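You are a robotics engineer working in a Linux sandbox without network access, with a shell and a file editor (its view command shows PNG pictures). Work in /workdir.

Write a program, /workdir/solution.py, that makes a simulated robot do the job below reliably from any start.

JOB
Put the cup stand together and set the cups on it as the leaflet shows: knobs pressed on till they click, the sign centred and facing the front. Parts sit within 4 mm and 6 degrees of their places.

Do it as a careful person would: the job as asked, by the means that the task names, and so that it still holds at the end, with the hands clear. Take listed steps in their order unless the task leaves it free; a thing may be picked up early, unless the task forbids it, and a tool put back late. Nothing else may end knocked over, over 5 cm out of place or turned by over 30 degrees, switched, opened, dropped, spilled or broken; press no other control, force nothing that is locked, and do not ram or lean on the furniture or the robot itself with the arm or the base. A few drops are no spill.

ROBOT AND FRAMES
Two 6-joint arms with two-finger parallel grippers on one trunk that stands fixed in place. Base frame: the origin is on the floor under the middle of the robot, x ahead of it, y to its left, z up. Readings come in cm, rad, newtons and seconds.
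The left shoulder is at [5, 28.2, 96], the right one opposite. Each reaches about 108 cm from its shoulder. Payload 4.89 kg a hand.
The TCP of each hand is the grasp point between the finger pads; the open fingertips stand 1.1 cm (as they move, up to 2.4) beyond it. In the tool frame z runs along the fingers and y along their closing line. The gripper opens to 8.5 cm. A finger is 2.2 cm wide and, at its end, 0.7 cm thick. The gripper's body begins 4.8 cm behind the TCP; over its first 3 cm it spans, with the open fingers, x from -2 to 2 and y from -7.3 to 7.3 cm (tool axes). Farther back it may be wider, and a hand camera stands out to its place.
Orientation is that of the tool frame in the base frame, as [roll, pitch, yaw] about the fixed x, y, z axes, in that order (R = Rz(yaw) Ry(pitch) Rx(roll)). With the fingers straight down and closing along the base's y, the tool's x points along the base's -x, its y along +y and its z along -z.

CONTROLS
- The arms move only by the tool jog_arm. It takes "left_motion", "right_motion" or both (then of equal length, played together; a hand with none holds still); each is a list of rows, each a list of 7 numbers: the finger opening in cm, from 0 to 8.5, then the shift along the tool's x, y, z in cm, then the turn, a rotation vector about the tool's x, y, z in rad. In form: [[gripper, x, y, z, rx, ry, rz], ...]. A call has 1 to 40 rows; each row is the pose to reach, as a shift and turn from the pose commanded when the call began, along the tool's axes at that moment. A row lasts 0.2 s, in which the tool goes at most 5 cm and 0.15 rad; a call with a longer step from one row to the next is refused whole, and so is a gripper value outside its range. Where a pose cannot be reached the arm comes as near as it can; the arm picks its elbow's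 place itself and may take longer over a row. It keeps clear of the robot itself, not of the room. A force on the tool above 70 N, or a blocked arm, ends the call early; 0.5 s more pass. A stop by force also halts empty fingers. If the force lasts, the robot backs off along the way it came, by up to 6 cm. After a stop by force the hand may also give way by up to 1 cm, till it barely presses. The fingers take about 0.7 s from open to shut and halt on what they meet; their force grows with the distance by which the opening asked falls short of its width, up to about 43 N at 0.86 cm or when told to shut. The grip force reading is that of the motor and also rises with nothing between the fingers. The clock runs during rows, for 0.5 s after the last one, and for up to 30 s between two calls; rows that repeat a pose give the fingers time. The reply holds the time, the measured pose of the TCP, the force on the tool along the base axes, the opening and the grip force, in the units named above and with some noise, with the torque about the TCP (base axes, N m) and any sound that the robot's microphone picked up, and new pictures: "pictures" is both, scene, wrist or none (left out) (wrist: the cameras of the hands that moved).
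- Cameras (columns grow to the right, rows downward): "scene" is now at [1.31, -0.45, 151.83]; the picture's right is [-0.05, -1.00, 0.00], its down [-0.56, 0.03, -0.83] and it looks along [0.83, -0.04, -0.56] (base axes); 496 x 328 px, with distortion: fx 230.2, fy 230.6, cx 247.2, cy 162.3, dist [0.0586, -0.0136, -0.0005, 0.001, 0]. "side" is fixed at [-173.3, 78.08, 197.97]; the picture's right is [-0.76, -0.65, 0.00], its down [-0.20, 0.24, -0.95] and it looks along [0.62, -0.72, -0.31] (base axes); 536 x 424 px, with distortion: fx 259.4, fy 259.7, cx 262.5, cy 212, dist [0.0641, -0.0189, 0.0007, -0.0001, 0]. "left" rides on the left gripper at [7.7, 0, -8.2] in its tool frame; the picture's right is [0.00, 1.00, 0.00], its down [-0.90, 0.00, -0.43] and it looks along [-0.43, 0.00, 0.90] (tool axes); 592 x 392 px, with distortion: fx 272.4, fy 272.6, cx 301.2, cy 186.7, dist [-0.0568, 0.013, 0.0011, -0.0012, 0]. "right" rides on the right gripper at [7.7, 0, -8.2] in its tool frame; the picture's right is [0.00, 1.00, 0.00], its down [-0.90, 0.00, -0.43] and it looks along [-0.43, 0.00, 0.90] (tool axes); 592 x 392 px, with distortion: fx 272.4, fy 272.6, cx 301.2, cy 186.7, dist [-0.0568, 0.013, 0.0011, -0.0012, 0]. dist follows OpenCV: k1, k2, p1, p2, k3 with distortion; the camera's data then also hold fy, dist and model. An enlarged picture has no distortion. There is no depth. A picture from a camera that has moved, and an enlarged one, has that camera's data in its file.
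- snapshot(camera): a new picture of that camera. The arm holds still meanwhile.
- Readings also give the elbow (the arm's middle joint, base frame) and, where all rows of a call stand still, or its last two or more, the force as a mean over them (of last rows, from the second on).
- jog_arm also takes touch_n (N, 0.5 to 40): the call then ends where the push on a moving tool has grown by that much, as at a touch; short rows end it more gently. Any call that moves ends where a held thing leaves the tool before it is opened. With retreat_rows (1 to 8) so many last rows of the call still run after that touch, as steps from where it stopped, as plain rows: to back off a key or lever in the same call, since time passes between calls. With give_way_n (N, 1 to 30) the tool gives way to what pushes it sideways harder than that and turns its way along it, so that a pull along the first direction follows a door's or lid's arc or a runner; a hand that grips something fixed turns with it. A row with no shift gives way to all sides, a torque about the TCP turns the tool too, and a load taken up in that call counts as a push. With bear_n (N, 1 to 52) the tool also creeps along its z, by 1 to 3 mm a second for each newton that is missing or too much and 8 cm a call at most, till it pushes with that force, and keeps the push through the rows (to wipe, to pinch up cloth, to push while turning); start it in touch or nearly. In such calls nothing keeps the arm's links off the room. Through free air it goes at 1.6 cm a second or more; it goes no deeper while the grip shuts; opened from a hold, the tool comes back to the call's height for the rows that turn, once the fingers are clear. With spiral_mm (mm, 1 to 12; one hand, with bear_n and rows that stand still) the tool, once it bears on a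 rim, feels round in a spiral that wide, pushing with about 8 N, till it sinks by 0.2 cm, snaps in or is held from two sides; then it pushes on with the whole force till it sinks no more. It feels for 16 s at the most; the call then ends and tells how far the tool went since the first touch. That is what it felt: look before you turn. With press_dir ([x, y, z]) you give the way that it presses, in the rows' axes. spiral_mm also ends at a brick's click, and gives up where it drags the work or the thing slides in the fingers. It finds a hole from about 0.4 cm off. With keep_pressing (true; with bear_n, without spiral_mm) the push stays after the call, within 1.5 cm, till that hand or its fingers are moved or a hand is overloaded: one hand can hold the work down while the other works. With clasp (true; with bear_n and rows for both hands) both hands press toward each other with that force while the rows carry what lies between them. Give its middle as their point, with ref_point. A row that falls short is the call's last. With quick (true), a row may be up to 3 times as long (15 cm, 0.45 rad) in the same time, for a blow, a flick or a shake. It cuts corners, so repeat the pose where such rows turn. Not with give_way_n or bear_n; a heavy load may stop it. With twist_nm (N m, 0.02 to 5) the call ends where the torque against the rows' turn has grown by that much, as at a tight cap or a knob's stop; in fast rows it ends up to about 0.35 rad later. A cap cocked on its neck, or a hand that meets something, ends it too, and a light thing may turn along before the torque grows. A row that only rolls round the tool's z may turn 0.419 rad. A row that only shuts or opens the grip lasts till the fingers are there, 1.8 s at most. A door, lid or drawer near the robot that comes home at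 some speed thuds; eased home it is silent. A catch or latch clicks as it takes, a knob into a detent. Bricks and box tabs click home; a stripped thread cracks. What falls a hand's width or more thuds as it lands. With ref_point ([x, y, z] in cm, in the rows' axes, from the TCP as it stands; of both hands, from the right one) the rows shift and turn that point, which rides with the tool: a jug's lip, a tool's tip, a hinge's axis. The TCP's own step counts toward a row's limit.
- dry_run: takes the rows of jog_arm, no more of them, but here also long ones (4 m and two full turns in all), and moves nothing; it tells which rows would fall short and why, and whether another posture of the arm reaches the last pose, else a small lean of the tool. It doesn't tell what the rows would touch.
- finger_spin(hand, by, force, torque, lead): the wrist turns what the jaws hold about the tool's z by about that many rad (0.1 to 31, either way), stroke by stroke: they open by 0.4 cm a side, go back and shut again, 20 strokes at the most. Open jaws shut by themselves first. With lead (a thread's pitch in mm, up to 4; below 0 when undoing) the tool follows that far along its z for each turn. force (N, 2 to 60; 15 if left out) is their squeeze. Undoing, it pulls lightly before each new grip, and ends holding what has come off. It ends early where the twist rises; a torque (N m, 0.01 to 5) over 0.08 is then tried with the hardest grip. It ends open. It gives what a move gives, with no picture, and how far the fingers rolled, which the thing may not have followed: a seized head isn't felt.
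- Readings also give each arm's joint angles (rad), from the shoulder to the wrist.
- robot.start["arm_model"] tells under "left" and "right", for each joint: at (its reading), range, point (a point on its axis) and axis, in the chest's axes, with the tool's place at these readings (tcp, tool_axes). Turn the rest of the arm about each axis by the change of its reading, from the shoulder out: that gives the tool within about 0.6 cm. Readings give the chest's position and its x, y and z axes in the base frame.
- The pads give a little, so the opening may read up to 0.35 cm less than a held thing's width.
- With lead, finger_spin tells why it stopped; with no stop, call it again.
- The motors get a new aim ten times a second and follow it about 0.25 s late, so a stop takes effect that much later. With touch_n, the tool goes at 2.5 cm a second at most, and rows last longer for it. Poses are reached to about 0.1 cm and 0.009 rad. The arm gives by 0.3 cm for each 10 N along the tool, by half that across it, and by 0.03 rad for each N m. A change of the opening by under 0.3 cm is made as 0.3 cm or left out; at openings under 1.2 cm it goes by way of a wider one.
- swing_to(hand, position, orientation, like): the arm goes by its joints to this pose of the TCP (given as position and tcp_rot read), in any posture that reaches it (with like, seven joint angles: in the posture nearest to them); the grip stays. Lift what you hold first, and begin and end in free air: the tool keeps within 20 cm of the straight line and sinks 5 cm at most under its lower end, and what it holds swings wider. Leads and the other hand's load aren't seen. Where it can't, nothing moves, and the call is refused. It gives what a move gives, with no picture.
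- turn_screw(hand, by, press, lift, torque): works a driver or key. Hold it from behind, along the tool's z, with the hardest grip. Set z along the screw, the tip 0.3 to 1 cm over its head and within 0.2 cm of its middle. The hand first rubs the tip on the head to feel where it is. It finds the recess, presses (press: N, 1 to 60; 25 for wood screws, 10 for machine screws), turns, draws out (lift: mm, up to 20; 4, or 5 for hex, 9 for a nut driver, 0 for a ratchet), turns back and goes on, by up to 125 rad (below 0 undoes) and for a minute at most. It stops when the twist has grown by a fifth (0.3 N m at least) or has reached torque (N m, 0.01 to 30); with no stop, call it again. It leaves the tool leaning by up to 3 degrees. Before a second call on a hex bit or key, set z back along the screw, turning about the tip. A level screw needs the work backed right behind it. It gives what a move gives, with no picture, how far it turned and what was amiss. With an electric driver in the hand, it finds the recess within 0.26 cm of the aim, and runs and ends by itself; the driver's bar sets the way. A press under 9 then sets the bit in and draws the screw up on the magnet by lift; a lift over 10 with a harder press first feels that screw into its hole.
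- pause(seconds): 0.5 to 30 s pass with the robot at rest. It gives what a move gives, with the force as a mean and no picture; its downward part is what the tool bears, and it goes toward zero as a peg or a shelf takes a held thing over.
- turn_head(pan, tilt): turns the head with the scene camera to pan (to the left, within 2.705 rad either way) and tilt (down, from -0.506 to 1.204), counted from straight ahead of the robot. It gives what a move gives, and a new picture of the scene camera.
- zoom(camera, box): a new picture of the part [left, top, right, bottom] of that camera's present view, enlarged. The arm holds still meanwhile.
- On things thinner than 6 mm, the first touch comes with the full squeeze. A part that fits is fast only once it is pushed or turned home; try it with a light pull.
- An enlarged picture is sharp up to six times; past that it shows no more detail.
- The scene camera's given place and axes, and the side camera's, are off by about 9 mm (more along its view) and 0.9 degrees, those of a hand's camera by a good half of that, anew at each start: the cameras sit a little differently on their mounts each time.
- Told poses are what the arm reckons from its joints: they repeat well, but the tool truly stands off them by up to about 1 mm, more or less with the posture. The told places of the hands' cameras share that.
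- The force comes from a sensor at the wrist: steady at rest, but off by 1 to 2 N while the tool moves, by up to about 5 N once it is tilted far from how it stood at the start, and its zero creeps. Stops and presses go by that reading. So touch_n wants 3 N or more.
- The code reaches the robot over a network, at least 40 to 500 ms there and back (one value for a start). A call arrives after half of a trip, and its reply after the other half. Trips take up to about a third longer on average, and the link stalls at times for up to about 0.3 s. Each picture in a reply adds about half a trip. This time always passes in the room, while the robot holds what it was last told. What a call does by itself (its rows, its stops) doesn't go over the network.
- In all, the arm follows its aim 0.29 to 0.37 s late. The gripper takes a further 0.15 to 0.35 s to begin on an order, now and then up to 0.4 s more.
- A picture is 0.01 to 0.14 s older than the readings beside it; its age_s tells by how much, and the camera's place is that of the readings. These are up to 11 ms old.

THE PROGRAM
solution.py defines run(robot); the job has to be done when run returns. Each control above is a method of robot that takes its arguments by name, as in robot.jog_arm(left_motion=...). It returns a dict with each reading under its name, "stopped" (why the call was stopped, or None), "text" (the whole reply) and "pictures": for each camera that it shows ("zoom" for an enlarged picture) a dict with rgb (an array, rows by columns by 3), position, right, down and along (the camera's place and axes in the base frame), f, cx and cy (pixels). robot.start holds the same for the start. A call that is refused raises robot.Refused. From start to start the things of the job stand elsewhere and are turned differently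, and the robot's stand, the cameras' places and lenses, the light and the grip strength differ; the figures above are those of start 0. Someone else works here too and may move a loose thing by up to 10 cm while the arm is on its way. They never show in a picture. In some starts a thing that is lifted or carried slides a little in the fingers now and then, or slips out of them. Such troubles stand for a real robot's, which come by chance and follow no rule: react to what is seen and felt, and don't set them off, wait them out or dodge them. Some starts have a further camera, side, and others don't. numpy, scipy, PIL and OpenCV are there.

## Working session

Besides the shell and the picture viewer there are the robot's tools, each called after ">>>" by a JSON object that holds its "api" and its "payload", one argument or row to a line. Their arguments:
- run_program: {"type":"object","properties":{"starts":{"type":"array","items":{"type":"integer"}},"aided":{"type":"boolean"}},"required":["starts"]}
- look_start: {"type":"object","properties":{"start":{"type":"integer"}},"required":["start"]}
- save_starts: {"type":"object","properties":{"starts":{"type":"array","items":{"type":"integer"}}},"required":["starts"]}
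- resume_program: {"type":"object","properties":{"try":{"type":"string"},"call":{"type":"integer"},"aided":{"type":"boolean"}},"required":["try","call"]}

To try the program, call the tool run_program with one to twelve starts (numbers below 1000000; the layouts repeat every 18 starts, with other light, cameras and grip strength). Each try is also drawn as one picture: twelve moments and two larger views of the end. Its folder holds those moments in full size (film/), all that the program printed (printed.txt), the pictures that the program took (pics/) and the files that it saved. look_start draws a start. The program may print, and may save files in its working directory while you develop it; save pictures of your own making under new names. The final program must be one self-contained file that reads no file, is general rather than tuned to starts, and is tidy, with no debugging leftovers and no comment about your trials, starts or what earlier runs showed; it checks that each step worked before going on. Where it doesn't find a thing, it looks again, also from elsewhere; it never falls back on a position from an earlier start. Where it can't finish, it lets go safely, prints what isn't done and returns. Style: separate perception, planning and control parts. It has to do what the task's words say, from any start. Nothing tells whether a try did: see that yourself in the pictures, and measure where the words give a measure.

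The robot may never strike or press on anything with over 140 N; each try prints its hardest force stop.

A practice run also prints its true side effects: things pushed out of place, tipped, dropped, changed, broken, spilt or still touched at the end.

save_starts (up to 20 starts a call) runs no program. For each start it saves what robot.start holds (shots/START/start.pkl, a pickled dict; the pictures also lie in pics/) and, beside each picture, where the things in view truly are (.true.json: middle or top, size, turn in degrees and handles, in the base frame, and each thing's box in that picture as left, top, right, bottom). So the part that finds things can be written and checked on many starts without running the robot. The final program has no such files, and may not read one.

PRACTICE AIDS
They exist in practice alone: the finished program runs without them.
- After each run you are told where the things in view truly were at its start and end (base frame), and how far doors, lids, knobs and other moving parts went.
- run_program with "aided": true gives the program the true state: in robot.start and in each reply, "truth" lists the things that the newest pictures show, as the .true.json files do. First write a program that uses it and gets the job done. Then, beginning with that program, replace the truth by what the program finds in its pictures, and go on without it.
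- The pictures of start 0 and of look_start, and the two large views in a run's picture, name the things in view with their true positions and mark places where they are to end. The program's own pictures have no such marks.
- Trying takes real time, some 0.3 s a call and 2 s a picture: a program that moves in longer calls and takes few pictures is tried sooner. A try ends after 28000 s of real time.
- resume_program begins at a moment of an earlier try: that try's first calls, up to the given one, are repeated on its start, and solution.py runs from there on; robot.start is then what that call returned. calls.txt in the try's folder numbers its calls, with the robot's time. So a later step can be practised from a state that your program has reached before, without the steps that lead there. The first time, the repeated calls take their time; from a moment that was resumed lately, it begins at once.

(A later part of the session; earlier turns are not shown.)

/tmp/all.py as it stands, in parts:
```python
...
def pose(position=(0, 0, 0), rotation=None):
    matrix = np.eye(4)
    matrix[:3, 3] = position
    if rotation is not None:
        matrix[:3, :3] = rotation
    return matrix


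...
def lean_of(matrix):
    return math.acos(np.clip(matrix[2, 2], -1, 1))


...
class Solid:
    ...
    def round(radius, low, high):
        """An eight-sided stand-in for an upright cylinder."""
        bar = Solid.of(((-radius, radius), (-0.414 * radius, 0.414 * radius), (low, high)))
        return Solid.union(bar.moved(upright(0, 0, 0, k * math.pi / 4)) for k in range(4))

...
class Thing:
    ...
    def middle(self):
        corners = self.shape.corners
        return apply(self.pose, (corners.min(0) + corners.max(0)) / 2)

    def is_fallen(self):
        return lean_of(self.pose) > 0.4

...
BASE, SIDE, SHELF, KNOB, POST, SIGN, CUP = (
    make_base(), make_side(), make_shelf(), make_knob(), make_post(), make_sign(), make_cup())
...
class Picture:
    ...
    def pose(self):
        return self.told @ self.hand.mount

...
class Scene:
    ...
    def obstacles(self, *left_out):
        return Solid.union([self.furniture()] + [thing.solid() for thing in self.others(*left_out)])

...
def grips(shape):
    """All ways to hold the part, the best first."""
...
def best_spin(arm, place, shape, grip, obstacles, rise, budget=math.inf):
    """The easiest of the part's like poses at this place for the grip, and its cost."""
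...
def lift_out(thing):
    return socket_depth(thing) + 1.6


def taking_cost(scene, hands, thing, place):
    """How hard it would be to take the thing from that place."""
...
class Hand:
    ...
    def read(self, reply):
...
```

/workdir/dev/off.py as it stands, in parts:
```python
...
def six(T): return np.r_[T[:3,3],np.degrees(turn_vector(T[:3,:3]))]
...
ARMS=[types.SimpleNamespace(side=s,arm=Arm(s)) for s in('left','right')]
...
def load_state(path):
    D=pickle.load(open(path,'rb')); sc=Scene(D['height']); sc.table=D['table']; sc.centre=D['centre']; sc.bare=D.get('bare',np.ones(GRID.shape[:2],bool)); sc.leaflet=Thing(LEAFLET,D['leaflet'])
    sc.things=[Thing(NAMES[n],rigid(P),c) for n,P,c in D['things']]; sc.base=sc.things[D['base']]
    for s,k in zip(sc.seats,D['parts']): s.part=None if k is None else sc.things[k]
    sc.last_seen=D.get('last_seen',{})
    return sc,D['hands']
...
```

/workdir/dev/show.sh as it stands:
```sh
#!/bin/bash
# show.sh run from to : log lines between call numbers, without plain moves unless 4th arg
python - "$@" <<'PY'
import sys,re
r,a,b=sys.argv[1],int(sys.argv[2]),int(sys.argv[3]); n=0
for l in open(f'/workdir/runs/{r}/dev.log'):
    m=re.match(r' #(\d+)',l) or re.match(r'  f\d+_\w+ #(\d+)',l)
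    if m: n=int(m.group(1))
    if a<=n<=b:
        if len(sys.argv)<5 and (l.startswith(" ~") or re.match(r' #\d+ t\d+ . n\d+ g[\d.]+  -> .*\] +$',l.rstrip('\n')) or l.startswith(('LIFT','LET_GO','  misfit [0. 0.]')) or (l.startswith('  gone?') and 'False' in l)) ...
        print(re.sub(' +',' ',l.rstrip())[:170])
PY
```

View /tmp/s.png

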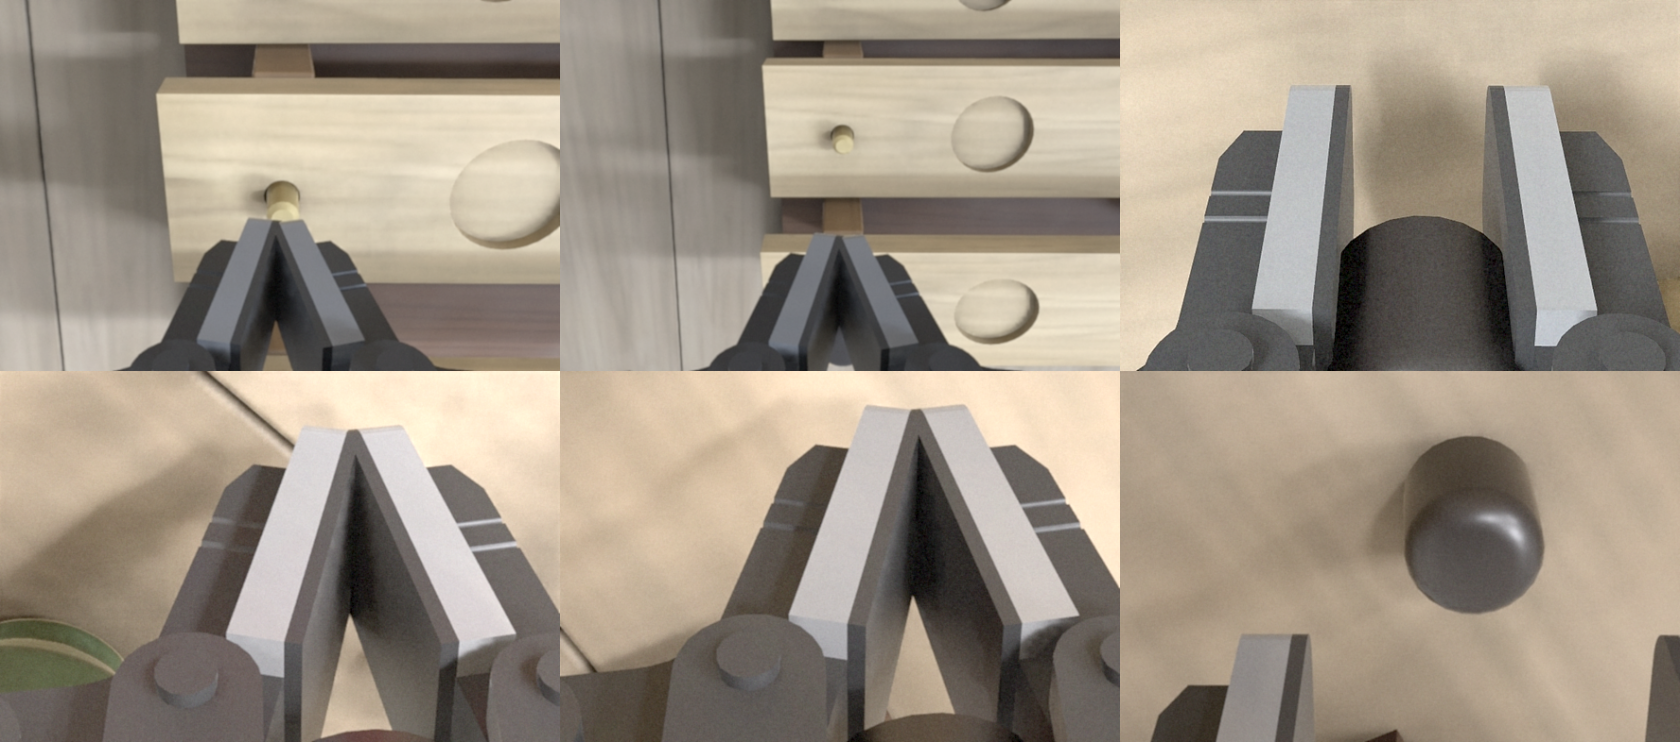

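```bash
cd /workdir/dev; ./show.sh 022_start153 126 400 | grep -v "^ #\|f0" | cut -c1-150 | head -40; ls ../runs/022_start153/state*; cat t_fallen.py; cat /tmp/ho.py; python - <<'E'
import glob,re
n=0;bad=[]
for f in sorted(glob.glob('/workdir/runs/0[12]*/dev.log')):
    if int(f.split('/')[3][:3])<16: continue
    ins=False
    for l in open(f):
        if l.startswith('INSERT knob'): ins=True; heard=False
        if ins and 'heard' in l: heard=True
        if ins and l.startswith('  SEATED'):
            ins=False;n+=1
            if not heard: bad.append((f.split('/')[3],l.strip()))
print(n,bad)
E
```

```text
LAY_DOWN
LOOK_AGAIN
 gone? knob [ 70.48 -15.41 72.99] 0.12 96 True
SEARCH
FIND_STRAYS knob [-10. 4.5 12.4]
 identify knob [ 67.5 -20.61 72.67 1.54 -2.55 -0.99] -> [ 68.07 -21.36 73.9 -88.44 55.93 86.08] True
 face 0.3283950686454773
 things 23 missing [] empty 20
FILL side [-10. -1.5 1.2]
PLACE_BASE
SETBACK a knob cannot be set aside
LAY_DOWN
LAY_DOWN
LOOK_AGAIN
SEARCH
FIND_STRAYS knob [-10. 4.5 12.4]
 identify knob [ 67.46 -20.42 72.79 7.55 -1.21 0.64] -> [ 67.32 -21.47 73.99 -70.42 75.14 59.58] True
 face 0.3217330873012543
 things 23 missing [] empty 20
FILL side [-10. -1.5 1.2]
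PLACE_BASE
SETBACK a knob cannot be set aside
LAY_DOWN
LAY_DOWN
LOOK_AGAIN
SEARCH
FIND_STRAYS knob [-10. 4.5 12.4]
 identify knob [97.25 -4.75 81.8 -0.8 0.03 -5.16] -> [97.25 -4.75 81.8 -0.8 0.03 -5.16] False
 identify knob [ 67.42 -20.65 74.48 0.38 176.67 2.91] -> [ 67.31 -21.45 74.02 -69.56 75.8 61.13] True
 face 0.33574599027633667
 things 23 missing [] empty 20
FILL side [-10. -1.5 1.2]
PLACE_BASE
SETBACK a knob cannot be set aside
LAY_DOWN
LAY_DOWN
LOOK_AGAIN
SEARCH
FIND_STRAYS knob [-10. 4.5 12.4]
 identify knob [97.28 -4.65 81.76 -0.88 0.29 -5.1 ] -> [97.28 -4.65 81.76 -0.88 0.29 -5.1 ] False
../runs/022_start153/state_136.pkl
../runs/022_start153/state_144.pkl
../runs/022_start153/state_154.pkl
../runs/022_start153/state_162.pkl
../runs/022_start153/state_172.pkl
../runs/022_start153/state_186.pkl
../runs/022_start153/state_196.pkl
../runs/022_start153/state_210.pkl
../runs/022_start153/state_220.pkl
../runs/022_start153/state_228.pkl
../runs/022_start153/state_238.pkl
../runs/022_start153/state_246.pkl
../runs/022_start153/state_256.pkl
../runs/022_start153/state_264.pkl
../runs/022_start153/state_274.pkl
../runs/022_start153/state_282.pkl
../runs/022_start153/state_34.pkl
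exec(open('/workdir/dev/off.py').read())
rng=np.random.default_rng(int(sys.argv[2]) if len(sys.argv)>2 else 0)
shape=NAMES[sys.argv[1]]; print(len(grips(shape)),'grips')
for run in RUNS16:
  for f in sorted(glob.glob(f'/workdir/runs/{run}/state_*.pkl'),key=lambda f:int(f.split('_')[-1][:-4])):
    sc,_=load_state(f); seat=next(iter(sc.empty_seats()),None)
    if seat and seat.shape is shape and (shape is not SIDE or sc.stand()!=[sc.base]): break
  for trial in range(3):
    sc,_=load_state(f); seat=sc.empty_seats()[0]
    if shape is SIDE and trial<2:
        s=sc.seats[0]; sc.forget(s.part); seat=s
    th=sc.loose(seat)[0]; a=th.pose[:2,3].copy(); b=sc.place_of(seat)[:2,3]
    for k in range(500):
        xy=a+rng.random()*(b-a)+rng.normal(0,4+k/50,2); lvl=2 if norm(xy-sc.base.pose[:2,3])<6 else 0
        ri=rng.integers(len(FALLEN[shape])); th.pose=upright(*xy,sc.height+lvl,rng.random()*7)@FALLEN[shape][ri]
        if th.solid().gap(Solid.union(o.solid() for o in sc.others(th)))>-0.01 and sc.inset(th.corners()).min()>0 and xy[0]<92: break
    out=[]; t0=time.time(); p0=th.middle().round(); y0=round(math.degrees(math.atan2(th.pose[1,2],th.pose[0,2])))
    for step in range(4):
        t=plan_seat(sc,ARMS,seat,[th]); kind='SEAT'
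        if not t: t=plan_stopover(sc,ARMS,th,seat); kind='stop'
        if not t: out.append('NONE'); break
        body=gripper(t.grip.width)+shape.solid.moved(inverse(t.grip.pose)); d=seat.depth if kind=='SEAT' else 0
        r=t.hand.arm.route(shift(z=lift_out(th))@t.start@t.grip.pose,shift(z=d+HOVER)@t.goal@t.grip.pose,body,sc.obstacles(th),2)
        tl=lambda P:round(math.acos(-(P@t.grip.pose)[2,2]),2)
        out.append(f"{kind} {t.hand.side[0]} c{t.cost:.0f} {tl(t.start)}>{tl(t.goal)} lean{lean_of(t.goal):.1f} {len(r) if r else 'NOROUTE'}")
        th.pose=t.goal
        if kind=='SEAT': break
    print(run[-3:],ri,p0,y0,' | '.join(out),round(time.time()-t0),'s',flush=True)
exec(open('/workdir/dev/off.py').read())
def tl(P): return round(math.acos(-P[2,2]),2)
def describe(sc,th,seat):
    t0=time.time(); t=plan_seat(sc,ARMS,seat,[th]); kind='SEAT'
    if not t: t=plan_stopover(sc,ARMS,th,seat); kind='stop'
    t1=time.time()
    if not t: t=plan_handover(sc,ARMS,th,seat); kind='HAND'
    if not t: return None,f'NONE take {taking_cost(sc,ARMS,th,th.pose):.0f} {t1-t0:.0f}+{time.time()-t1:.0f}s'
    shape=th.shape; body=gripper(t.grip.width)+shape.solid.moved(inverse(t.grip.pose)); d=seat.depth+HOVER if kind=='SEAT' else HOVER if kind=='stop' else 0
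    r=t.hand.arm.route(shift(z=lift_out(th))@t.start@t.grip.pose,shift(z=d)@t.goal@t.grip.pose,body,sc.obstacles(th),2)
    s=f"{kind} {t.hand.side[0]} c{t.cost:.0f} g{t.grip.pose[:3,3].round()} {tl(t.start@t.grip.pose)}>{tl(t.goal@t.grip.pose)} {len(r) if r else 'NOROUTE'}"
    if t.onward:
        o=t.onward; A=t.hand.arm.solid(t.goal@t.grip.pose,body)
        r=o.hand.arm.route(rest_pose(o.hand.arm),t.goal@o.grip.pose@shift(z=-7),gripper(o.grip.opening),sc.obstacles(th)+A,4)
        bodyB=gripper(o.grip.width)+shape.solid.moved(inverse(o.grip.pose))
        r2=t.hand.arm.route(t.goal@t.grip.pose@shift(z=-4.5),rest_pose(t.hand.arm),gripper(t.grip.opening),sc.obstacles(th)+o.hand.arm.solid(t.goal@o.grip.pose,bodyB),4)
        r3=o.hand.arm.route(t.goal@o.grip.pose,shift(z=seat.depth+HOVER)@o.goal@o.grip.pose,bodyB,sc.obstacles(th),2)
        s+=f" at {(t.goal@t.grip.pose)[:3,3].round()} g{o.grip.pose[:3,3].round()} {tl(t.goal@o.grip.pose)}>{tl(o.goal@o.grip.pose)} {[len(x) if x else 'NOROUTE' for x in (r,r2,r3)]}"
    return t,s+f' {t1-t0:.0f}+{time.time()-t1:.0f}s'
if __name__=='__main__' and len(sys.argv)==1:
    sc,_=state_before('021_start130',303); seat=sc.empty_seats()[0]; th=sc.loose(seat)[0]; print(six(th.pose),len(grips(SHELF)),len(grips(POST)),len(grips(SIGN))); print(describe(sc,th,seat)[1])
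    sc,_=state_before('021_start143',400); seat=sc.empty_seats()[0]
    for flip in (0,math.pi):
        th=Thing(POST,upright(93.7,-17.2,sc.height,math.radians(8)+flip)@FALLEN[POST][0]); sc.things.append(th); print(describe(sc,th,seat)[1]); sc.things.pop()
198 []
```

```bash
cd /workdir/dev; cat > /tmp/k2.py <<'E'
exec(open('/workdir/dev/off.py').read())
sc,_=load_state('/workdir/runs/022_start153/state_144.pkl')
for t in sc.things: print(t.name,t.middle().round(1),round(lean_of(t.pose),2))
th=[t for t in sc.things if t.shape is KNOB and t.is_fallen()][0]
print(six(th.pose),len(grips(KNOB)))
print('take',taking_cost(sc,ARMS,th,th.pose))
for g in grips(KNOB):
    print(g.pose[:3,3].round(2),g.pose[:3,2].round(2),round(g.cost,1),[round(best_spin(h.arm,th.pose,KNOB,g,sc.obstacles(th),lift_out(th))[1],1) for h in ARMS])
E
python /tmp/k2.py; ls ../runs/022_start153/f0*knob*|tail -30 | head -8
```

```text
base [87.9 -2.1 74. ] 0.0
rack [ 83.8 -25.7  74.2] 0.0
side [ 86.9 -23.   80.6] 0.0
side [ 86.8 -28.6  80.6] 0.0
post [ 73.9 -22.5  83. ] 0.0
post [ 73.8 -28.1  83. ] 0.0
sign holder [ 63.7 -33.6  73.9] 0.0
sign [ 63.7 -33.6  76.3] 0.0
shelf [80.6 26.  73.6] 0.0
shelf [76.8 38.6 73.6] 0.0
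shelf [86.3 17.8 73.6] 0.0
red cup [ 72.5 -46.6  74.6] 0.0
red cup [ 93.8 -37.5  74.6] 0.0
white cup [ 83.3 -35.6  74.6] 0.0
white cup [100.2 -45.   74.6] 0.0
green cup [ 82.9 -42.4  74.6] 0.0
green cup [ 71.1 -36.7  74.6] 0.0
knob [65.2 19.1 74. ] 0.0
knob [69.3 16.8 74. ] 0.0
knob [63.7 14.7 74. ] 0.0
knob [ 77.2 -38.9  74. ] 0.0
knob [67.9 12.3 74. ] 0.0
knob [ 67.7 -20.5  73.9] 1.59
[ 68.07 -21.36  73.9  -88.44  55.93  86.08] 39
take inf
[0.   0.   2.64] [ 0.  0. -1.] 0.1 [inf, inf]
[-0.22  0.    2.78] [ 0.15  0.   -0.99] 0.7 [inf, inf]
[0.22 0.   2.78] [-0.15  0.   -0.99] 0.8 [inf, inf]
[-0.44  0.    2.86] [ 0.3   0.   -0.96] 1.7 [inf, inf]
[0.44 0.   2.86] [-0.3   0.   -0.96] 1.8 [inf, inf]
[-0.65  0.    2.88] [ 0.43  0.   -0.9 ] 2.9 [inf, inf]
[0.65 0.   2.88] [-0.43  0.   -0.9 ] 3.1 [inf, inf]
[-0.84  0.    2.85] [ 0.56  0.   -0.83] 4.5 [inf, inf]
[0.84 0.   2.85] [-0.56  0.   -0.83] 4.6 [inf, inf]
[-1.74  0.    1.75] [ 1.  0. -0.] 6.2 [inf, inf]
[-1.74  0.    1.75] [ 1.  0. -0.] 6.2 [inf, inf]
[-1.74  0.    0.25] [ 1.  0. -0.] 6.2 [inf, inf]
[-1.74  0.    0.25] [ 1.  0. -0.] 6.2 [inf, inf]
[-1.02  0.    2.75] [ 0.68  0.   -0.73] 6.3 [inf, inf]
[1.02 0.   2.75] [-0.68  0.   -0.73] 6.5 [inf, inf]
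[-1.96  0.    1.37] [0.96 0.   0.3 ] 7.8 [inf, inf]
[-1.96 -0.    2.13] [ 0.96  0.   -0.3 ] 7.8 [inf, inf]
[-1.96  0.   -0.13] [0.96 0.   0.3 ] 7.8 [inf, inf]
[-1.96 -0.    0.63] [ 0.96  0.   -0.3 ] 7.8 [inf, inf]
[-1.96  0.    2.13] [ 0.96  0.   -0.3 ] 8.0 [inf, inf]
[-1.96  0.    1.37] [ 0.96 -0.    0.3 ] 8.0 [inf, inf]
[-1.96  0.    0.63] [ 0.96  0.   -0.3 ] 8.0 [inf, inf]
[-1.96  0.   -0.13] [ 0.96 -0.    0.3 ] 8.0 [inf, inf]
[-1.95  0.    1.02] [0.83 0.   0.56] 10.6 [inf, inf]
[-1.95 -0.    2.48] [ 0.83  0.   -0.56] 10.6 [inf, inf]
[-1.95  0.   -0.48] [0.83 0.   0.56] 10.6 [inf, inf]
[-1.95 -0.    0.98] [ 0.83  0.   -0.56] 10.6 [inf, inf]
[-1.95  0.    2.48] [ 0.83  0.   -0.56] 10.8 [inf, inf]
[-1.95  0.    1.02] [ 0.83 -0.    0.56] 10.8 [inf, inf]
[-1.95  0.    0.98] [ 0.83  0.   -0.56] 10.8 [inf, inf]
[-1.95  0.   -0.48] [ 0.83 -0.    0.56] 10.8 [inf, inf]
[-1.81  0.    0.82] [0.7  0.   0.72] 13.1 [inf, inf]
[-1.81 -0.    2.68] [ 0.7   0.   -0.72] 13.1 [inf, inf]
[-1.81  0.   -0.68] [0.7  0.   0.72] 13.1 [inf, inf]
[-1.81 -0.    1.18] [ 0.7   0.   -0.72] 13.1 [inf, inf]
[-1.64  0.    0.7 ] [0.58 0.   0.81] 15.3 [inf, inf]
[-1.64 -0.    2.8 ] [ 0.58  0.   -0.81] 15.3 [inf, inf]
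[-1.64  0.   -0.8 ] [0.58 0.   0.81] 15.3 [inf, inf]
[-1.64 -0.    1.3 ] [ 0.58  0.   -0.81] 15.3 [inf, inf]
../runs/022_start153/f031_knob.jpg
../runs/022_start153/f032_knob.jpg
../runs/022_start153/f033_knob.jpg
../runs/022_start153/f034_knob.jpg
../runs/022_start153/f035_knob.jpg
../runs/022_start153/f036_knob.jpg
../runs/022_start153/f050_knob.jpg
../runs/022_start153/f051_knob.jpg
```

```bash
cd /workdir/dev; tail -3 ../runs/021_start140/printed.txt | cut -c1-500; ls ../runs/021_start140 | grep -v "^f[0-9]\|state_"; n=$(grep -n "^FILL sign" ../runs/021_start140/dev.log | head -1 | cut -d: -f1); grep -n "sign" ../runs/021_start140/dev.log | cut -c1-160 | head -30; tail -n +$n ../runs/021_start140/dev.log | head -42 | cut -c1-180
```

```text
calls 664 real 1946 setbacks ['#72 the knob is not where it was', '#197 the side is not seen to sit well']
calls.txt
dev.log
film
film.png
pics
printed.txt
scene.pkl
solution.py
25:  f001_sign #34 sup 1.00/1.00 n 110 d [-0.05  0.06  0.    0.    0.    0.04] OK
89:  f011_signholder #81 sup 0.68/0.42 n 476 d [-0.04  0.03  0.    0.    0.   -0.11] OK
94:  gone? sign [ 70.5  -30.89  73.63] 0.72 303 False
121:  f028_sign #91 sup 1.00/1.00 n 110 d [-0.03  0.03  0.    0.    0.    0.09] OK
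274:  f056_signholder #207 sup 0.67/0.46 n 473 d [-0.01  0.03  0.    0.    0.   -0.05] OK
278:  gone? sign [ 70.5  -30.87  73.63] 0.73 302 False
298:  f073_sign #209 sup 1.00/1.00 n 110 d [-0.03  0.02  0.    0.    0.    0.07] OK
692:FILL sign [ 0.    9.7  17.15]
693:BRING sign left cost 6.3 grip [-6.17  0.    4.16] tilt 0.30 sign [ 0.    9.7  17.15]
694:TAKE sign left cost 6.3 grip [-6.17  0.    4.16] tilt 0.30
698:  f127_sign #483 sup 0.94/0.55 n 98 d [0.33 0.03 0.   0.   0.   0.12] OK
705:LINE_UP sign [ 0.    9.7  17.15]
706:  f128_heldsign #489 sup 0.93/0.57 n 39 d [ 0.03 -0.08 -0.01 -0.15 -0.02 -0.06] OK
709:INSERT sign [ 0.    9.7  17.15]
711:  SEATED sign left True 1 [-0.04  0.07  0.09] toolx [-0.96  0.   -0.3 ]
714:SITS_WELL sign [ 0.    9.7  17.15]
718:  f131_sign #497 sup 0.88/0.74 n 273 d [-0.29  0.02  0.07  0.4  -0.   -0.04] OK
721:  f133_sign #499 sup 0.92/0.83 n 407 d [-0.29  0.01  0.07  0.3   0.02 -0.03] OK
954:  f166_signholder #663 sup 0.83/0.74 n 268 d [ 0.19 -0.01  0.    0.    0.    0.25] OK
962:  gone? sign [89.72  3.2  90.25] 0.82 313 False
FILL sign [ 0.    9.7  17.15]
BRING sign left cost 6.3 grip [-6.17  0.    4.16] tilt 0.30 sign [ 0.    9.7  17.15]
TAKE sign left cost 6.3 grip [-6.17  0.    4.16] tilt 0.30
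 #480 t1219 r n16 g3.3  -> [ 49.99 -41.98 114.  ] op 3.32 F [-1.1, -0.9, -0.2] T [0.13, -0.13, 0.03]  
 #481 t1222 l n13 g2.2  -> [62.67  0.41 94.22] op 2.19 F [-0.6, -0.4, -1.1] T [0.04, -0.11, 0.01]  
 #482 t1235 l n10 g2.2 {'touch_n': 12.5} -> [ 70.21 -24.74  82.38] op 2.19 F [-2.2, -0.9, -1.3] T [0.1, -0.31, 0.07]  
  f127_sign #483 sup 0.94/0.55 n 98 d [0.33 0.03 0.   0.   0.   0.12] OK
 #484 t1236 l n3 g2.2  -> [ 70.45 -25.04  80.78] op 2.19 F [-2.0, -1.2, -2.0] T [0.1, -0.28, 0.07]  
 #485 t1238 l n6 g2.2 {'touch_n': 5.0} -> [ 70.3  -24.96  77.8 ] op 2.19 F [-1.3, -0.7, -1.6] T [0.05, -0.18, 0.02]  
 #486 t1240 l n1 g0.0  -> [ 70.31 -24.95  77.8 ] op 0.48 F [-1.0, -1.1, -1.6] T [0.12, -0.16, 0.02]  
LIFT
 #487 t1242 l n7 g0.0  -> [ 70.28 -24.92  80.63] op 0.48 F [-0.6, -1.3, -2.3] T [0.14, -0.11, -0.01]  
 #488 t1250 l n35 g0.0  -> [89.7   9.01 97.7 ] op 0.48 F [-0.6, -1.2, -1.9] T [0.17, -0.1, 0.0]  
LINE_UP sign [ 0.    9.7  17.15]
  f128_heldsign #489 sup 0.93/0.57 n 39 d [ 0.03 -0.08 -0.01 -0.15 -0.02 -0.06] OK
  f129_base #489 sup 0.81/0.76 n 445 d [-0.06 -0.01 -0.    0.    0.    0.17] OK
 #490 t1252 l n2 g0.0  -> [89.71  9.08 97.95] op 0.48 F [-0.8, -0.6, -2.2] T [0.06, -0.12, -0.01]  
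INSERT sign [ 0.    9.7  17.15]
 #491 t1259 l n40 g0.0 {'touch_n': 5.0} -> [89.74  9.1  94.43] op 0.48 F [-1.3, -0.8, -0.5] T [0.13, -0.19, 0.03] stopped in row 33 (left hand): TOUCH 
  SEATED sign left True 1 [-0.04  0.07  0.09] toolx [-0.96  0.   -0.3 ]
 #492 t1261 l n1 g2.2  -> [89.74  9.1  94.43] op 2.19 F [-1.2, -0.8, -0.9] T [0.1, -0.18, 0.02]  
 #493 t1263 l n6 g2.2  -> [89.71  9.03 98.93] op 2.19 F [-1.2, -0.7, -2.2] T [0.03, -0.17, 0.0]  
SITS_WELL sign [ 0.    9.7  17.15]
 #494 t1269 l n24 g2.2  -> [ 85.06   3.71 110.02] op 2.19 F [-0.7, 0.2, -0.9] T [-0.01, -0.13, -0.01]  
 #496 t1272 l n13 g2.2  -> [ 84.71   8.15 111.22] op 2.19 F [-1.6, -1.7, -1.9] T [0.19, -0.31, 0.09]  
  f130_base #497 sup 0.81/0.78 n 781 d [ 0.    0.06  0.    0.    0.   -0.04] OK
  f131_sign #497 sup 0.88/0.74 n 273 d [-0.29  0.02  0.07  0.4  -0.   -0.04] OK
 #498 t1279 l n24 g2.2  -> [ 81.13   0.56 110.57] op 2.19 F [-1.3, 0.6, -0.5] T [-0.06, -0.2, -0.04]  
  f132_base #499 sup 0.84/0.81 n 1198 d [-0.01 -0.01  0.    0.    0.    0.01] OK
  f133_sign #499 sup 0.92/0.83 n 407 d [-0.29  0.01  0.07  0.3   0.02 -0.03] OK
  misfit [0.29 0.3 ]
FILL red cup [-4.   4.5 12. ]
BRING red cup right cost 1.8 grip [-0.23  0.    3.65] tilt 0.30 red cup [-4.   4.5 12. ]
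TAKE red cup right cost 1.8 grip [-0.23  0.    3.65] tilt 0.30
 #500 t1287 l n24 g2.2  -> [ 49.98  41.89 114.23] op 2.19 F [-0.8, -0.6, -1.4] T [0.11, -0.19, 0.0]  
 #501 t1289 r n8 g6.7  -> [ 67.77 -40.28  92.58] op 6.72 F [-1.0, -1.3, -0.3] T [0.16, -0.14, 0.06]  
 #502 t1296 r n4 g6.7 {'touch_n': 12.5} -> [ 77.24 -39.46  81.26] op 6.72 F [-1.6, -1.4, -0.3] T [0.18, -0.22, 0.08]  
  f134_cup #503 sup 1.00/1.00 n 59 d [ 0.03 -0.    0.    0.    0.   -0.16] OK
 #504 t1298 r n3 g6.7  -> [ 77.31 -39.44  79.69] op 6.72 F [-1.2, -1.6, -0.5] T [0.2, -0.18, 0.1]  
 #505 t1300 r n7 g6.7 {'touch_n': 5.0} -> [ 77.36 -39.41  76.64] op 6.72 F [-1.1, -1.5, -0.6] T [0.2, -0.15, 0.1]  
 #506 t1302 r n1 g0.0  -> [ 77.36 -39.41  76.66] op 4.91 F [-1.3, -1.5, -0.1] T [0.21, -0.15, 0.1]  
LIFT
```

```bash
cd /workdir/dev; python - <<'E'
import glob,re
for f in sorted(glob.glob('/workdir/runs/0[12]*/dev.log')):
    if int(f.split('/')[3][:3])<16: continue
    L=open(f).read().split('\n'); out=[]; mode=None
    for l in L:
        if l.startswith('TAKE sign'): mode='take'; out.append('|'+' '.join(l.split()[2:3]+l.split()[6:7]))
        if l.startswith('SITS_WELL sign'): mode='sit'
        m=re.match(r'  f\d+_sign #\d+ sup (\S+) n (\d+) d \[\s*(\S+)',l)
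        if m and mode: out.append(f"{mode} {m.group(1)} {m.group(3)}"); mode=None if mode=='take' else mode
        if l.startswith('FILL') : mode=None
    if out: print(f.split('/')[3][:3],f.split('/')[3][-3:],' '.join(out)[:200])
E
```

```text
016 114 |right [ take 1.00/1.00 -0.07
016 115 |right [ take 0.98/0.98 0.02
016 118 |right [ take 1.00/1.00 0.18
016 119 |right [ take 0.97/0.97 0.06
016 121 |right [-0.17 take 1.00/1.00 -0.36 |left [0. take 0.96/0.96 -0.08
016 122 |left [-4.26 take 0.98/0.98 -0.36
016 124 |right [ take 0.96/0.96 -0.08
018 113 |right [ take 0.98/0.98 0.06 sit 0.88/0.46 -0.13
018 115 |right [ take 0.97/0.97 -0.04 |right [ take 1.00/1.00 -0.03 |right [ take 1.00/1.00 0.07 |right [ take 0.68/0.67 -0.02 sit 0.96/0.90 0.23
018 116 |left [-6.09 take 1.00/1.00 -0.08 sit 0.94/0.63 0.05
018 119 |right [ take 1.00/1.00 0.02 sit 0.96/0.88 -0.05
018 120 |right [2.17 take 0.95/0.95 -0.01 sit 0.96/0.71 -0.24 sit 0.93/0.57 -0.21
018 123 |right [ take 0.94/0.94 0.04 sit 0.91/0.59 -0.08
018 125 |right [ take 1.00/1.00 -0.16 sit 0.99/0.95 0.21
018 126 |left [-4.33 take 0.95/0.95 0.09 sit 0.92/0.58 0.04
018 127 |right [ take 0.98/0.98 0.01 sit 0.99/0.95 -0.
018 128 |right [2.09 take 1.00/1.00 -0. sit 0.98/0.88 -0.02
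020 115 |right [ take 1.00/1.00 -0.07 |right [ take 0.83/0.82 0.12 |right [ take 0.61/0.54 0.05
020 117 |right [0. take 1.00/1.00 -0.01 sit 0.93/0.65 0.09
020 119 |right [ take 0.97/0.97 -0.01 sit 0.96/0.78 -0.07
020 125 |right [ take 0.97/0.97 -0.15 sit 1.00/1.00 0.11
020 129 |left [-0.17 take 0.97/0.97 -0.16 sit 0.93/0.58 0.31 sit 0.90/0.49 0.15
020 131 |right [ take 0.97/0.97 0.1 sit 0.97/0.86 -0.25
020 132 |right [ take 0.96/0.96 0. sit 0.99/0.93 -0.04
020 133 |right [ take 0.98/0.98 0. sit 0.97/0.93 -0.02
020 134 |right [ take 1.00/1.00 -0.01 sit 0.86/0.31 -0.27
020 135 |right [-0.09 take 0.88/0.87 -0.15 sit 0.99/0.99 0.07
020 136 |right [ take 1.00/1.00 0.15 sit 1.00/0.99 -0.19
021 115 |right [ take 1.00/1.00 -0.12 sit 1.00/1.00 0.1
021 134 |right [ take 0.96/0.96 -0. sit 1.00/1.00 0.09
021 137 |right [ take 0.87/0.86 -0.05 sit 0.92/0.77 0.07
021 138 |right [2.17 take 1.00/1.00 -0. sit 1.00/1.00 0.16
021 139 |right [-0.17 take 0.91/0.91 -0.12 sit 0.96/0.93 0.13
021 140 |left [-6.17 take 0.94/0.55 0.33 sit 0.88/0.74 -0.29 sit 0.92/0.83 -0.29
021 141 |right [ take 0.86/0.86 0.02 sit 0.97/0.87 -0.08
021 144 |right [ take 0.96/0.97 0.08 sit 0.99/0.98 0.15
021 145 |right [0. take 0.91/0.91 -0.48 sit 0.97/0.92 0.42 sit 0.91/0.81 0.41 sit 0.91/0.81 0. sit 0.90/0.81 -0. sit 0.80/0.69 0.1 sit 0.97/0.93 -0.12 |right [ take 0.88/0.88 0.3 sit 0.92/0.81 -0.07
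022 147 |left [-2.17 take 0.98/0.98 0.
022 150 |right [ take 0.96/0.96 0.14
022 155 |right [ take 0.98/0.98 0.01
022 157 |right [-0.09 take 0.96/0.96 0.
```

View /workdir/runs/021_start140/f127_sign.jpg

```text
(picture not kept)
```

```bash
cd /workdir/dev; n=$(grep -n "^FILL sign" ../runs/021_start145/dev.log | head -1 | cut -d: -f1); tail -n +$n ../runs/021_start145/dev.log | grep -i "sign\|SETB\|^[A-Z]" | head -44 | cut -c1-150; echo; tail -1 ../runs/021_start144/printed.txt | cut -c1-400; grep -n "peck\|INSERT\|held\|SEATED\|BRING" ../runs/021_start144/dev.log | awk '/BRING post/{p=1} /BRING sign/{p=0} p' | cut -c1-150 | head -70
```

```text
FILL sign [ 0.    9.7  17.15]
BRING sign right cost 3.0 grip [0.   0.   4.19] tilt 0.00 sign [ 0.    9.7  17.15]
TAKE sign right cost 3.0 grip [0.   0.   4.19] tilt 0.00
  f113_sign #463 sup 0.91/0.91 n 32 d [-0.48 -0.01  0.    0.    0.   -0.26] OK
LIFT
LINE_UP sign [ 0.    9.7  17.15]
  f114_heldsign #469 sup 1.00/1.00 n 22 d [-0.    0.02 -0.01 -0.15  0.01  0.08] OK
INSERT sign [ 0.    9.7  17.15]
  SEATED sign right True 1 [-0.06 -0.   -0.  ] toolx [-1. -0. -0.]
SITS_WELL sign [ 0.    9.7  17.15]
  f117_sign #479 sup 0.97/0.92 n 276 d [ 0.42 -0.01  0.05  0.75  0.34  0.23] OK
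  f119_sign #481 sup 0.91/0.81 n 391 d [ 0.41 -0.02  0.05  0.65  0.19  0.12] OK
  f120_sign #481 sup 0.91/0.81 n 391 d [ 0. -0.  0.  0. -0.  0.] OK
  f121_sign #481 sup 0.90/0.81 n 391 d [-0.  0.  0.  0.  0.  0.] OK
  identify sign [ 85.21  -8.07  90.21   0.67  -0.31 -81.89] -> [ 85.21  -8.07  90.21   0.67  -0.31 -81.89] True
SETBACK the sign is not seen to sit well
LAY_DOWN
LAY_DOWN
LOOK_AGAIN
  f124_signholder #491 sup 0.74/0.69 n 218 d [ 0.23  0.14  0.    0.    0.   -1.47] OK
  f125_sign #491 sup 0.80/0.69 n 405 d [ 0.1  -0.15  0.   -0.    0.01  0.61] OK
SEARCH
  f132_sign #493 sup 0.97/0.93 n 151 d [-0.12  0.15 -0.    0.   -0.01 -0.55] OK
FILL sign [ 0.    9.7  17.15]
BRING sign right cost 3.6 grip [ 0.17 -0.    4.16] tilt 0.30 sign [ 0.    9.7  17.15]
TAKE sign right cost 3.6 grip [ 0.17 -0.    4.16] tilt 0.30
  f133_sign #495 sup 0.88/0.88 n 95 d [ 0.3   0.03  0.    0.   -0.   -0.2 ] OK
LIFT
LINE_UP sign [ 0.    9.7  17.15]
  f134_heldsign #501 sup 1.00/1.00 n 22 d [ 0.   -0.05  0.01  0.09 -0.03  0.02] OK
INSERT sign [ 0.    9.7  17.15]
  SEATED sign right True 1 [ 0.09 -0.01  0.01] toolx [ 0.96  0.   -0.3 ]
SITS_WELL sign [ 0.    9.7  17.15]
  f137_sign #511 sup 0.92/0.81 n 279 d [-0.07 -0.03  0.06  0.69  0.47  0.3 ] OK
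FILL red cup [-4.   4.5 12. ]
BRING red cup right cost 0.7 grip [0.   0.   3.68] tilt 0.00 red cup [-4.   4.5 12. ]
TAKE red cup right cost 0.7 grip [0.   0.   3.68] tilt 0.00
LIFT
LINE_UP red cup [-4.   4.5 12. ]
INSERT red cup [-4.   4.5 12. ]
SITS_WELL red cup [-4.   4.5 12. ]
FILL red cup [ 4.   4.5 12. ]
BRING red cup right cost 1.4 grip [0.   0.   3.68] tilt 0.00 red cup [ 4.   4.5 12. ]
TAKE red cup right cost 1.4 grip [0.   0.   3.68] tilt 0.00

calls 1011 real 3165 setbacks ['#569 retry post', '#730 retry post']
506:BRING post right cost 3.4 grip [ 0.    0.18 18.07] tilt 0.30 post [-10.    9.7   0.4]
519:  f068_heldpost #393 sup 0.91/0.70 n 50 d [ 0.09  0.06 -0.02 -0.11  0.12 -0.02] OK
524:  f070_heldpost #397 sup 0.93/0.84 n 50 d [ 0.06 -0.   -0.01 -0.09  0.4  -0.03] OK
529:INSERT post [-10.    9.7   0.4]
534:  peck #403-404 at [-0.   -0.08  2.94] h 2.90 end [-0.01 -0.07  2.9 ] F [-0.8  0.6  0.4] Ty 0.10 T
547:  peck #408-416 at [0.1  0.12 3.22] h 1.29 end [0.06 0.17 1.29] F [-0.7 -0.3  5. ] Ty 0.00 
553:  peck #420-421 at [-0.04 -0.18  3.  ] h 2.88 end [ 0.05 -0.21  2.88] F [ 0.5 -0.4  1.5] Ty -0.12 T
559:  peck #425-426 at [-0.15 -0.06  3.27] h 2.91 end [-0.15 -0.09  2.91] F [-0.4  0.5  1.5] Ty 0.02 T
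565:  peck #430-431 at [ 0.13 -0.04  3.27] h 2.90 end [ 0.14 -0.09  2.9 ] F [-1.7 -0.3  2. ] Ty 0.14 T
571:  peck #435-436 at [-0.17  0.08  3.27] h 2.91 end [-0.15  0.05  2.91] F [-0.9 -0.2  1.4] Ty 0.05 T
577:  peck #440-441 at [0.2  0.12 3.27] h 2.90 end [0.21 0.07 2.9 ] F [-0.6  0.5  0.4] Ty 0.07 T
583:  peck #445-446 at [-0.21 -0.15  3.25] h 2.90 end [-0.22 -0.23  2.9 ] F [ 0.  -0.2  0.8] Ty 0.03 T
588:  peck #449-450 at [ 0.12 -0.15  3.13] h 2.89 end [ 0.12 -0.16  2.89] F [-0.6 -0.4  1. ] Ty 0.09 T
602:  peck #454-463 at [-0.09  0.34  3.16] h 1.31 end [0.01 0.31 1.32] F [-0.5  0.1  0.6] Ty 0.14 T
608:  peck #467-468 at [-0.   -0.19  3.11] h 2.88 end [-0.01 -0.2   2.88] F [-1.   0.1  1. ] Ty 0.12 T
622:  peck #472-481 at [-0.14  0.43  3.1 ] h 1.29 end [-0.13  0.36  1.29] F [-0.8 -1.   1.9] Ty 0.15 T
628:  peck #485-486 at [0.23 0.28 3.14] h 2.90 end [0.18 0.31 2.9 ] F [-0.5 -0.7  1. ] Ty 0.05 T
634:  peck #490-491 at [-0.1  -0.24  3.16] h 2.87 end [-0.07 -0.18  2.87] F [-1.2  0.2  0.6] Ty 0.18 T
638:  peck #493-494 at [ 0.13 -0.26  3.18] h 2.89 end [ 0.12 -0.22  2.89] F [-0.4 -0.3  1.4] Ty 0.04 T
643:  peck #497-498 at [-0.29 -0.    3.19] h 2.92 end [-0.27  0.03  2.92] F [-1.5 -0.8  0.6] Ty 0.25 T
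648:  peck #501-502 at [ 0.29 -0.03  3.21] h 2.91 end [ 0.3  -0.02  2.91] F [-0.5 -0.1  0.6] Ty 0.08 T
661:  peck #506-514 at [-0.03  0.4   3.2 ] h 1.32 end [-0.02  0.36  1.32] F [ 0.4 -0.3  1. ] Ty -0.01 T
667:  peck #518-519 at [-0.24  0.11  3.13] h 2.92 end [-0.22  0.12  2.92] F [-0.5 -0.2  1. ] Ty 0.06 T
673:  peck #523-524 at [0.24 0.18 3.21] h 2.92 end [0.25 0.17 2.92] F [-0.4  0.1  1.2] Ty 0.04 T
679:  peck #528-529 at [-0.38 -0.15  3.28] h 2.91 end [-0.39 -0.11  2.91] F [-1.2  0.3  0.9] Ty 0.20 T
685:  peck #533-534 at [0.19 0.   3.2 ] h 2.88 end [ 0.19 -0.01  2.89] F [-0.8  0.   1.5] Ty 0.12 T
691:  peck #538-539 at [ 0.03 -0.42  3.25] h 2.90 end [ 0.03 -0.39  2.9 ] F [-0.2 -0.1  0.7] Ty 0.08 T
697:  peck #543-544 at [-0.21  0.4   3.26] h 2.90 end [-0.22  0.46  2.9 ] F [-0.4 -0.3  1.2] Ty 0.04 T
711:  peck #548-557 at [0.09 0.26 3.22] h 1.31 end [0.07 0.37 1.31] F [-0.7  0.   1. ] Ty 0.22 T
717:  peck #561-562 at [-0.11 -0.38  3.25] h 2.89 end [-0.14 -0.42  2.89] F [-0.1 -0.1  0.9] Ty -0.05 T
723:  peck #566-567 at [ 0.15 -0.48  3.27] h 2.90 end [ 0.16 -0.44  2.9 ] F [-0.6 -1.1 -0.3] Ty 0.16 T
726:  SEATED post right False 169 [ 0.16 -0.47  2.88] toolx [0.   0.96 0.29]
728:  f072_heldpost #570 sup 0.92/0.70 n 49 d [-0.07 -0.03  0.   -0.03 -0.42 -0.01] OK
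731:  f074_heldpost #572 sup 0.95/0.91 n 49 d [ 0.   -0.01  0.   -0.01 -0.1  -0.  ] OK
734:INSERT post [-10.    9.7   0.4]
738:  peck #575-576 at [ 0.02 -0.01  2.94] h 2.88 end [ 0.02 -0.03  2.88] F [-0.7  0.   0.3] Ty 0.16 T
752:  peck #580-589 at [0.03 0.04 3.16] h 1.29 end [0.02 0.13 1.3 ] F [-0.7  0.1  1.1] Ty 0.20 T
758:  peck #593-594 at [-0.02 -0.1   3.15] h 2.88 end [-0.02 -0.11  2.88] F [ 0.2 -0.1  1.5] Ty -0.06 T
764:  peck #598-599 at [-0.23  0.03  3.16] h 2.86 end [-0.22  0.05  2.87] F [-0.1 -0.1  0.8] Ty 0.03 T
770:  peck #603-604 at [ 0.2  -0.01  3.16] h 2.87 end [0.21 0.02 2.88] F [-0.7 -0.6  1.1] Ty 0.10 T
783:  peck #608-616 at [-0.05  0.22  3.16] h 1.29 end [-0.09  0.15  1.3 ] F [-0.3 -1.   1. ] Ty 0.14 T
789:  peck #620-621 at [0.2  0.19 3.23] h 2.88 end [0.2  0.19 2.89] F [-0.7  0.7  0.3] Ty 0.16 T
795:  peck #625-626 at [-0.21 -0.16  3.14] h 2.87 end [-0.19 -0.18  2.87] F [0.4 0.3 0.6] Ty -0.07 T
801:  peck #630-631 at [ 0.07 -0.11  3.1 ] h 2.87 end [ 0.08 -0.08  2.88] F [-0.7 -0.5  0.6] Ty 0.08 T
805:  peck #633-634 at [-0.02  0.28  3.17] h 2.88 end [-0.04  0.31  2.89] F [-0.4 -0.4  0. ] Ty 0.07 T
811:  peck #638-639 at [-0.07 -0.28  3.15] h 2.86 end [-0.04 -0.25  2.87] F [0.1 0.1 0. ] Ty 0.03 T
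817:  peck #643-644 at [-0.2   0.32  3.12] h 2.86 end [-0.2   0.3   2.87] F [0.4 0.3 0.5] Ty -0.00 T
823:  peck #648-649 at [0.21 0.44 3.16] h 2.86 end [0.27 0.42 2.87] F [0.1 0.5 1.2] Ty -0.07 T
829:  peck #653-654 at [-0.07 -0.23  3.14] h 2.86 end [-0.08 -0.25  2.87] F [0.6 0.1 0.3] Ty -0.08 T
835:  peck #658-659 at [ 0.12 -0.28  3.15] h 2.87 end [ 0.15 -0.29  2.88] F [0.3 0.  0.6] Ty -0.06 T
841:  peck #663-664 at [-0.32 -0.05  3.22] h 2.88 end [-0.34 -0.02  2.88] F [0.2 0.4 0.8] Ty -0.00 T
847:  peck #668-669 at [ 0.39 -0.09  3.23] h 2.88 end [ 0.41 -0.07  2.88] F [-0.7 -1.   0.4] Ty 0.15 T
853:  peck #673-674 at [-0.04  0.43  3.22] h 2.86 end [-0.04  0.42  2.86] F [-0.1 -0.8  1.3] Ty 0.02 T
859:  peck #678-679 at [-0.37  0.08  3.2 ] h 2.89 end [-0.36  0.09  2.89] F [ 0.2 -0.2  0.7] Ty 0.00 T
865:  peck #683-684 at [0.37 0.22 3.23] h 2.87 end [0.38 0.18 2.88] F [-0.1 -0.4  0.4] Ty 0.03 T
871:  peck #688-689 at [-0.36 -0.14  3.15] h 2.89 end [-0.35 -0.17  2.89] F [-0.1 -1.2  0.2] Ty 0.01 T
877:  peck #693-694 at [ 0.37 -0.1   3.16] h 2.88 end [ 0.32 -0.18  2.89] F [ 0.2 -0.3 -0.8] Ty 0.00 T
883:  peck #698-699 at [-0.04 -0.37  3.18] h 2.86 end [-0.05 -0.36  2.86] F [ 0.1 -0.1  0.2] Ty 0.04 T
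889:  peck #703-704 at [-0.09  0.45  3.2 ] h 2.90 end [-0.08  0.45  2.91] F [0.5 0.1 0.1] Ty -0.03 T
899:  peck #708-713 at [0.07 0.4  3.14] h 1.45 end [0.04 0.35 1.45] F [ 0.6 -0.2 -0.8] Ty -0.11 
910:  peck #717-723 at [-0.11 -0.52  1.7 ] h 1.28 end [-0.13 -0.59  1.28] F [ 0.9 -0.5  1.2] Ty 0.17 T
916:  peck #727-728 at [ 0.18 -0.56  3.15] h 2.88 end [ 0.16 -0.57  2.88] F [-0.1 -0.3  0.3] Ty 0.05 T
919:  SEATED post right False 157 [ 0.17 -0.53  2.88] toolx [0.   0.96 0.3 ]
921:  f076_heldpost #731 sup 0.92/0.90 n 51 d [-0.23  0.05  0.01 -0.14  3.86 -0.03] OK
926:  f078_heldpost #735 sup 0.91/0.90 n 52 d [ 0.01  0.01  0.01  0.1  -0.02  0.03] OK
931:INSERT post [-10.    9.7   0.4]
934:  peck #739-740 at [-0.02 -0.02  2.87] h 2.76 end [ 0.08 -0.01  2.76] F [0.2 0.2 0.4] Ty -0.00 T
940:  peck #744-745 at [0.05 0.07 3.11] h 2.75 end [0.07 0.05 2.75] F [ 0.3 -0.2  0.3] Ty 0.03 T
946:  peck #749-750 at [-0.21 -0.07  3.03] h 2.78 end [-0.2  -0.01  2.78] F [-0.4 -0.2  0. ] Ty 0.12 T
951:  peck #753-754 at [-0.13 -0.03  3.1 ] h 2.75 end [-0.1  -0.04  2.75] F [-0.4  0.2  0.1] Ty 0.14 T
```

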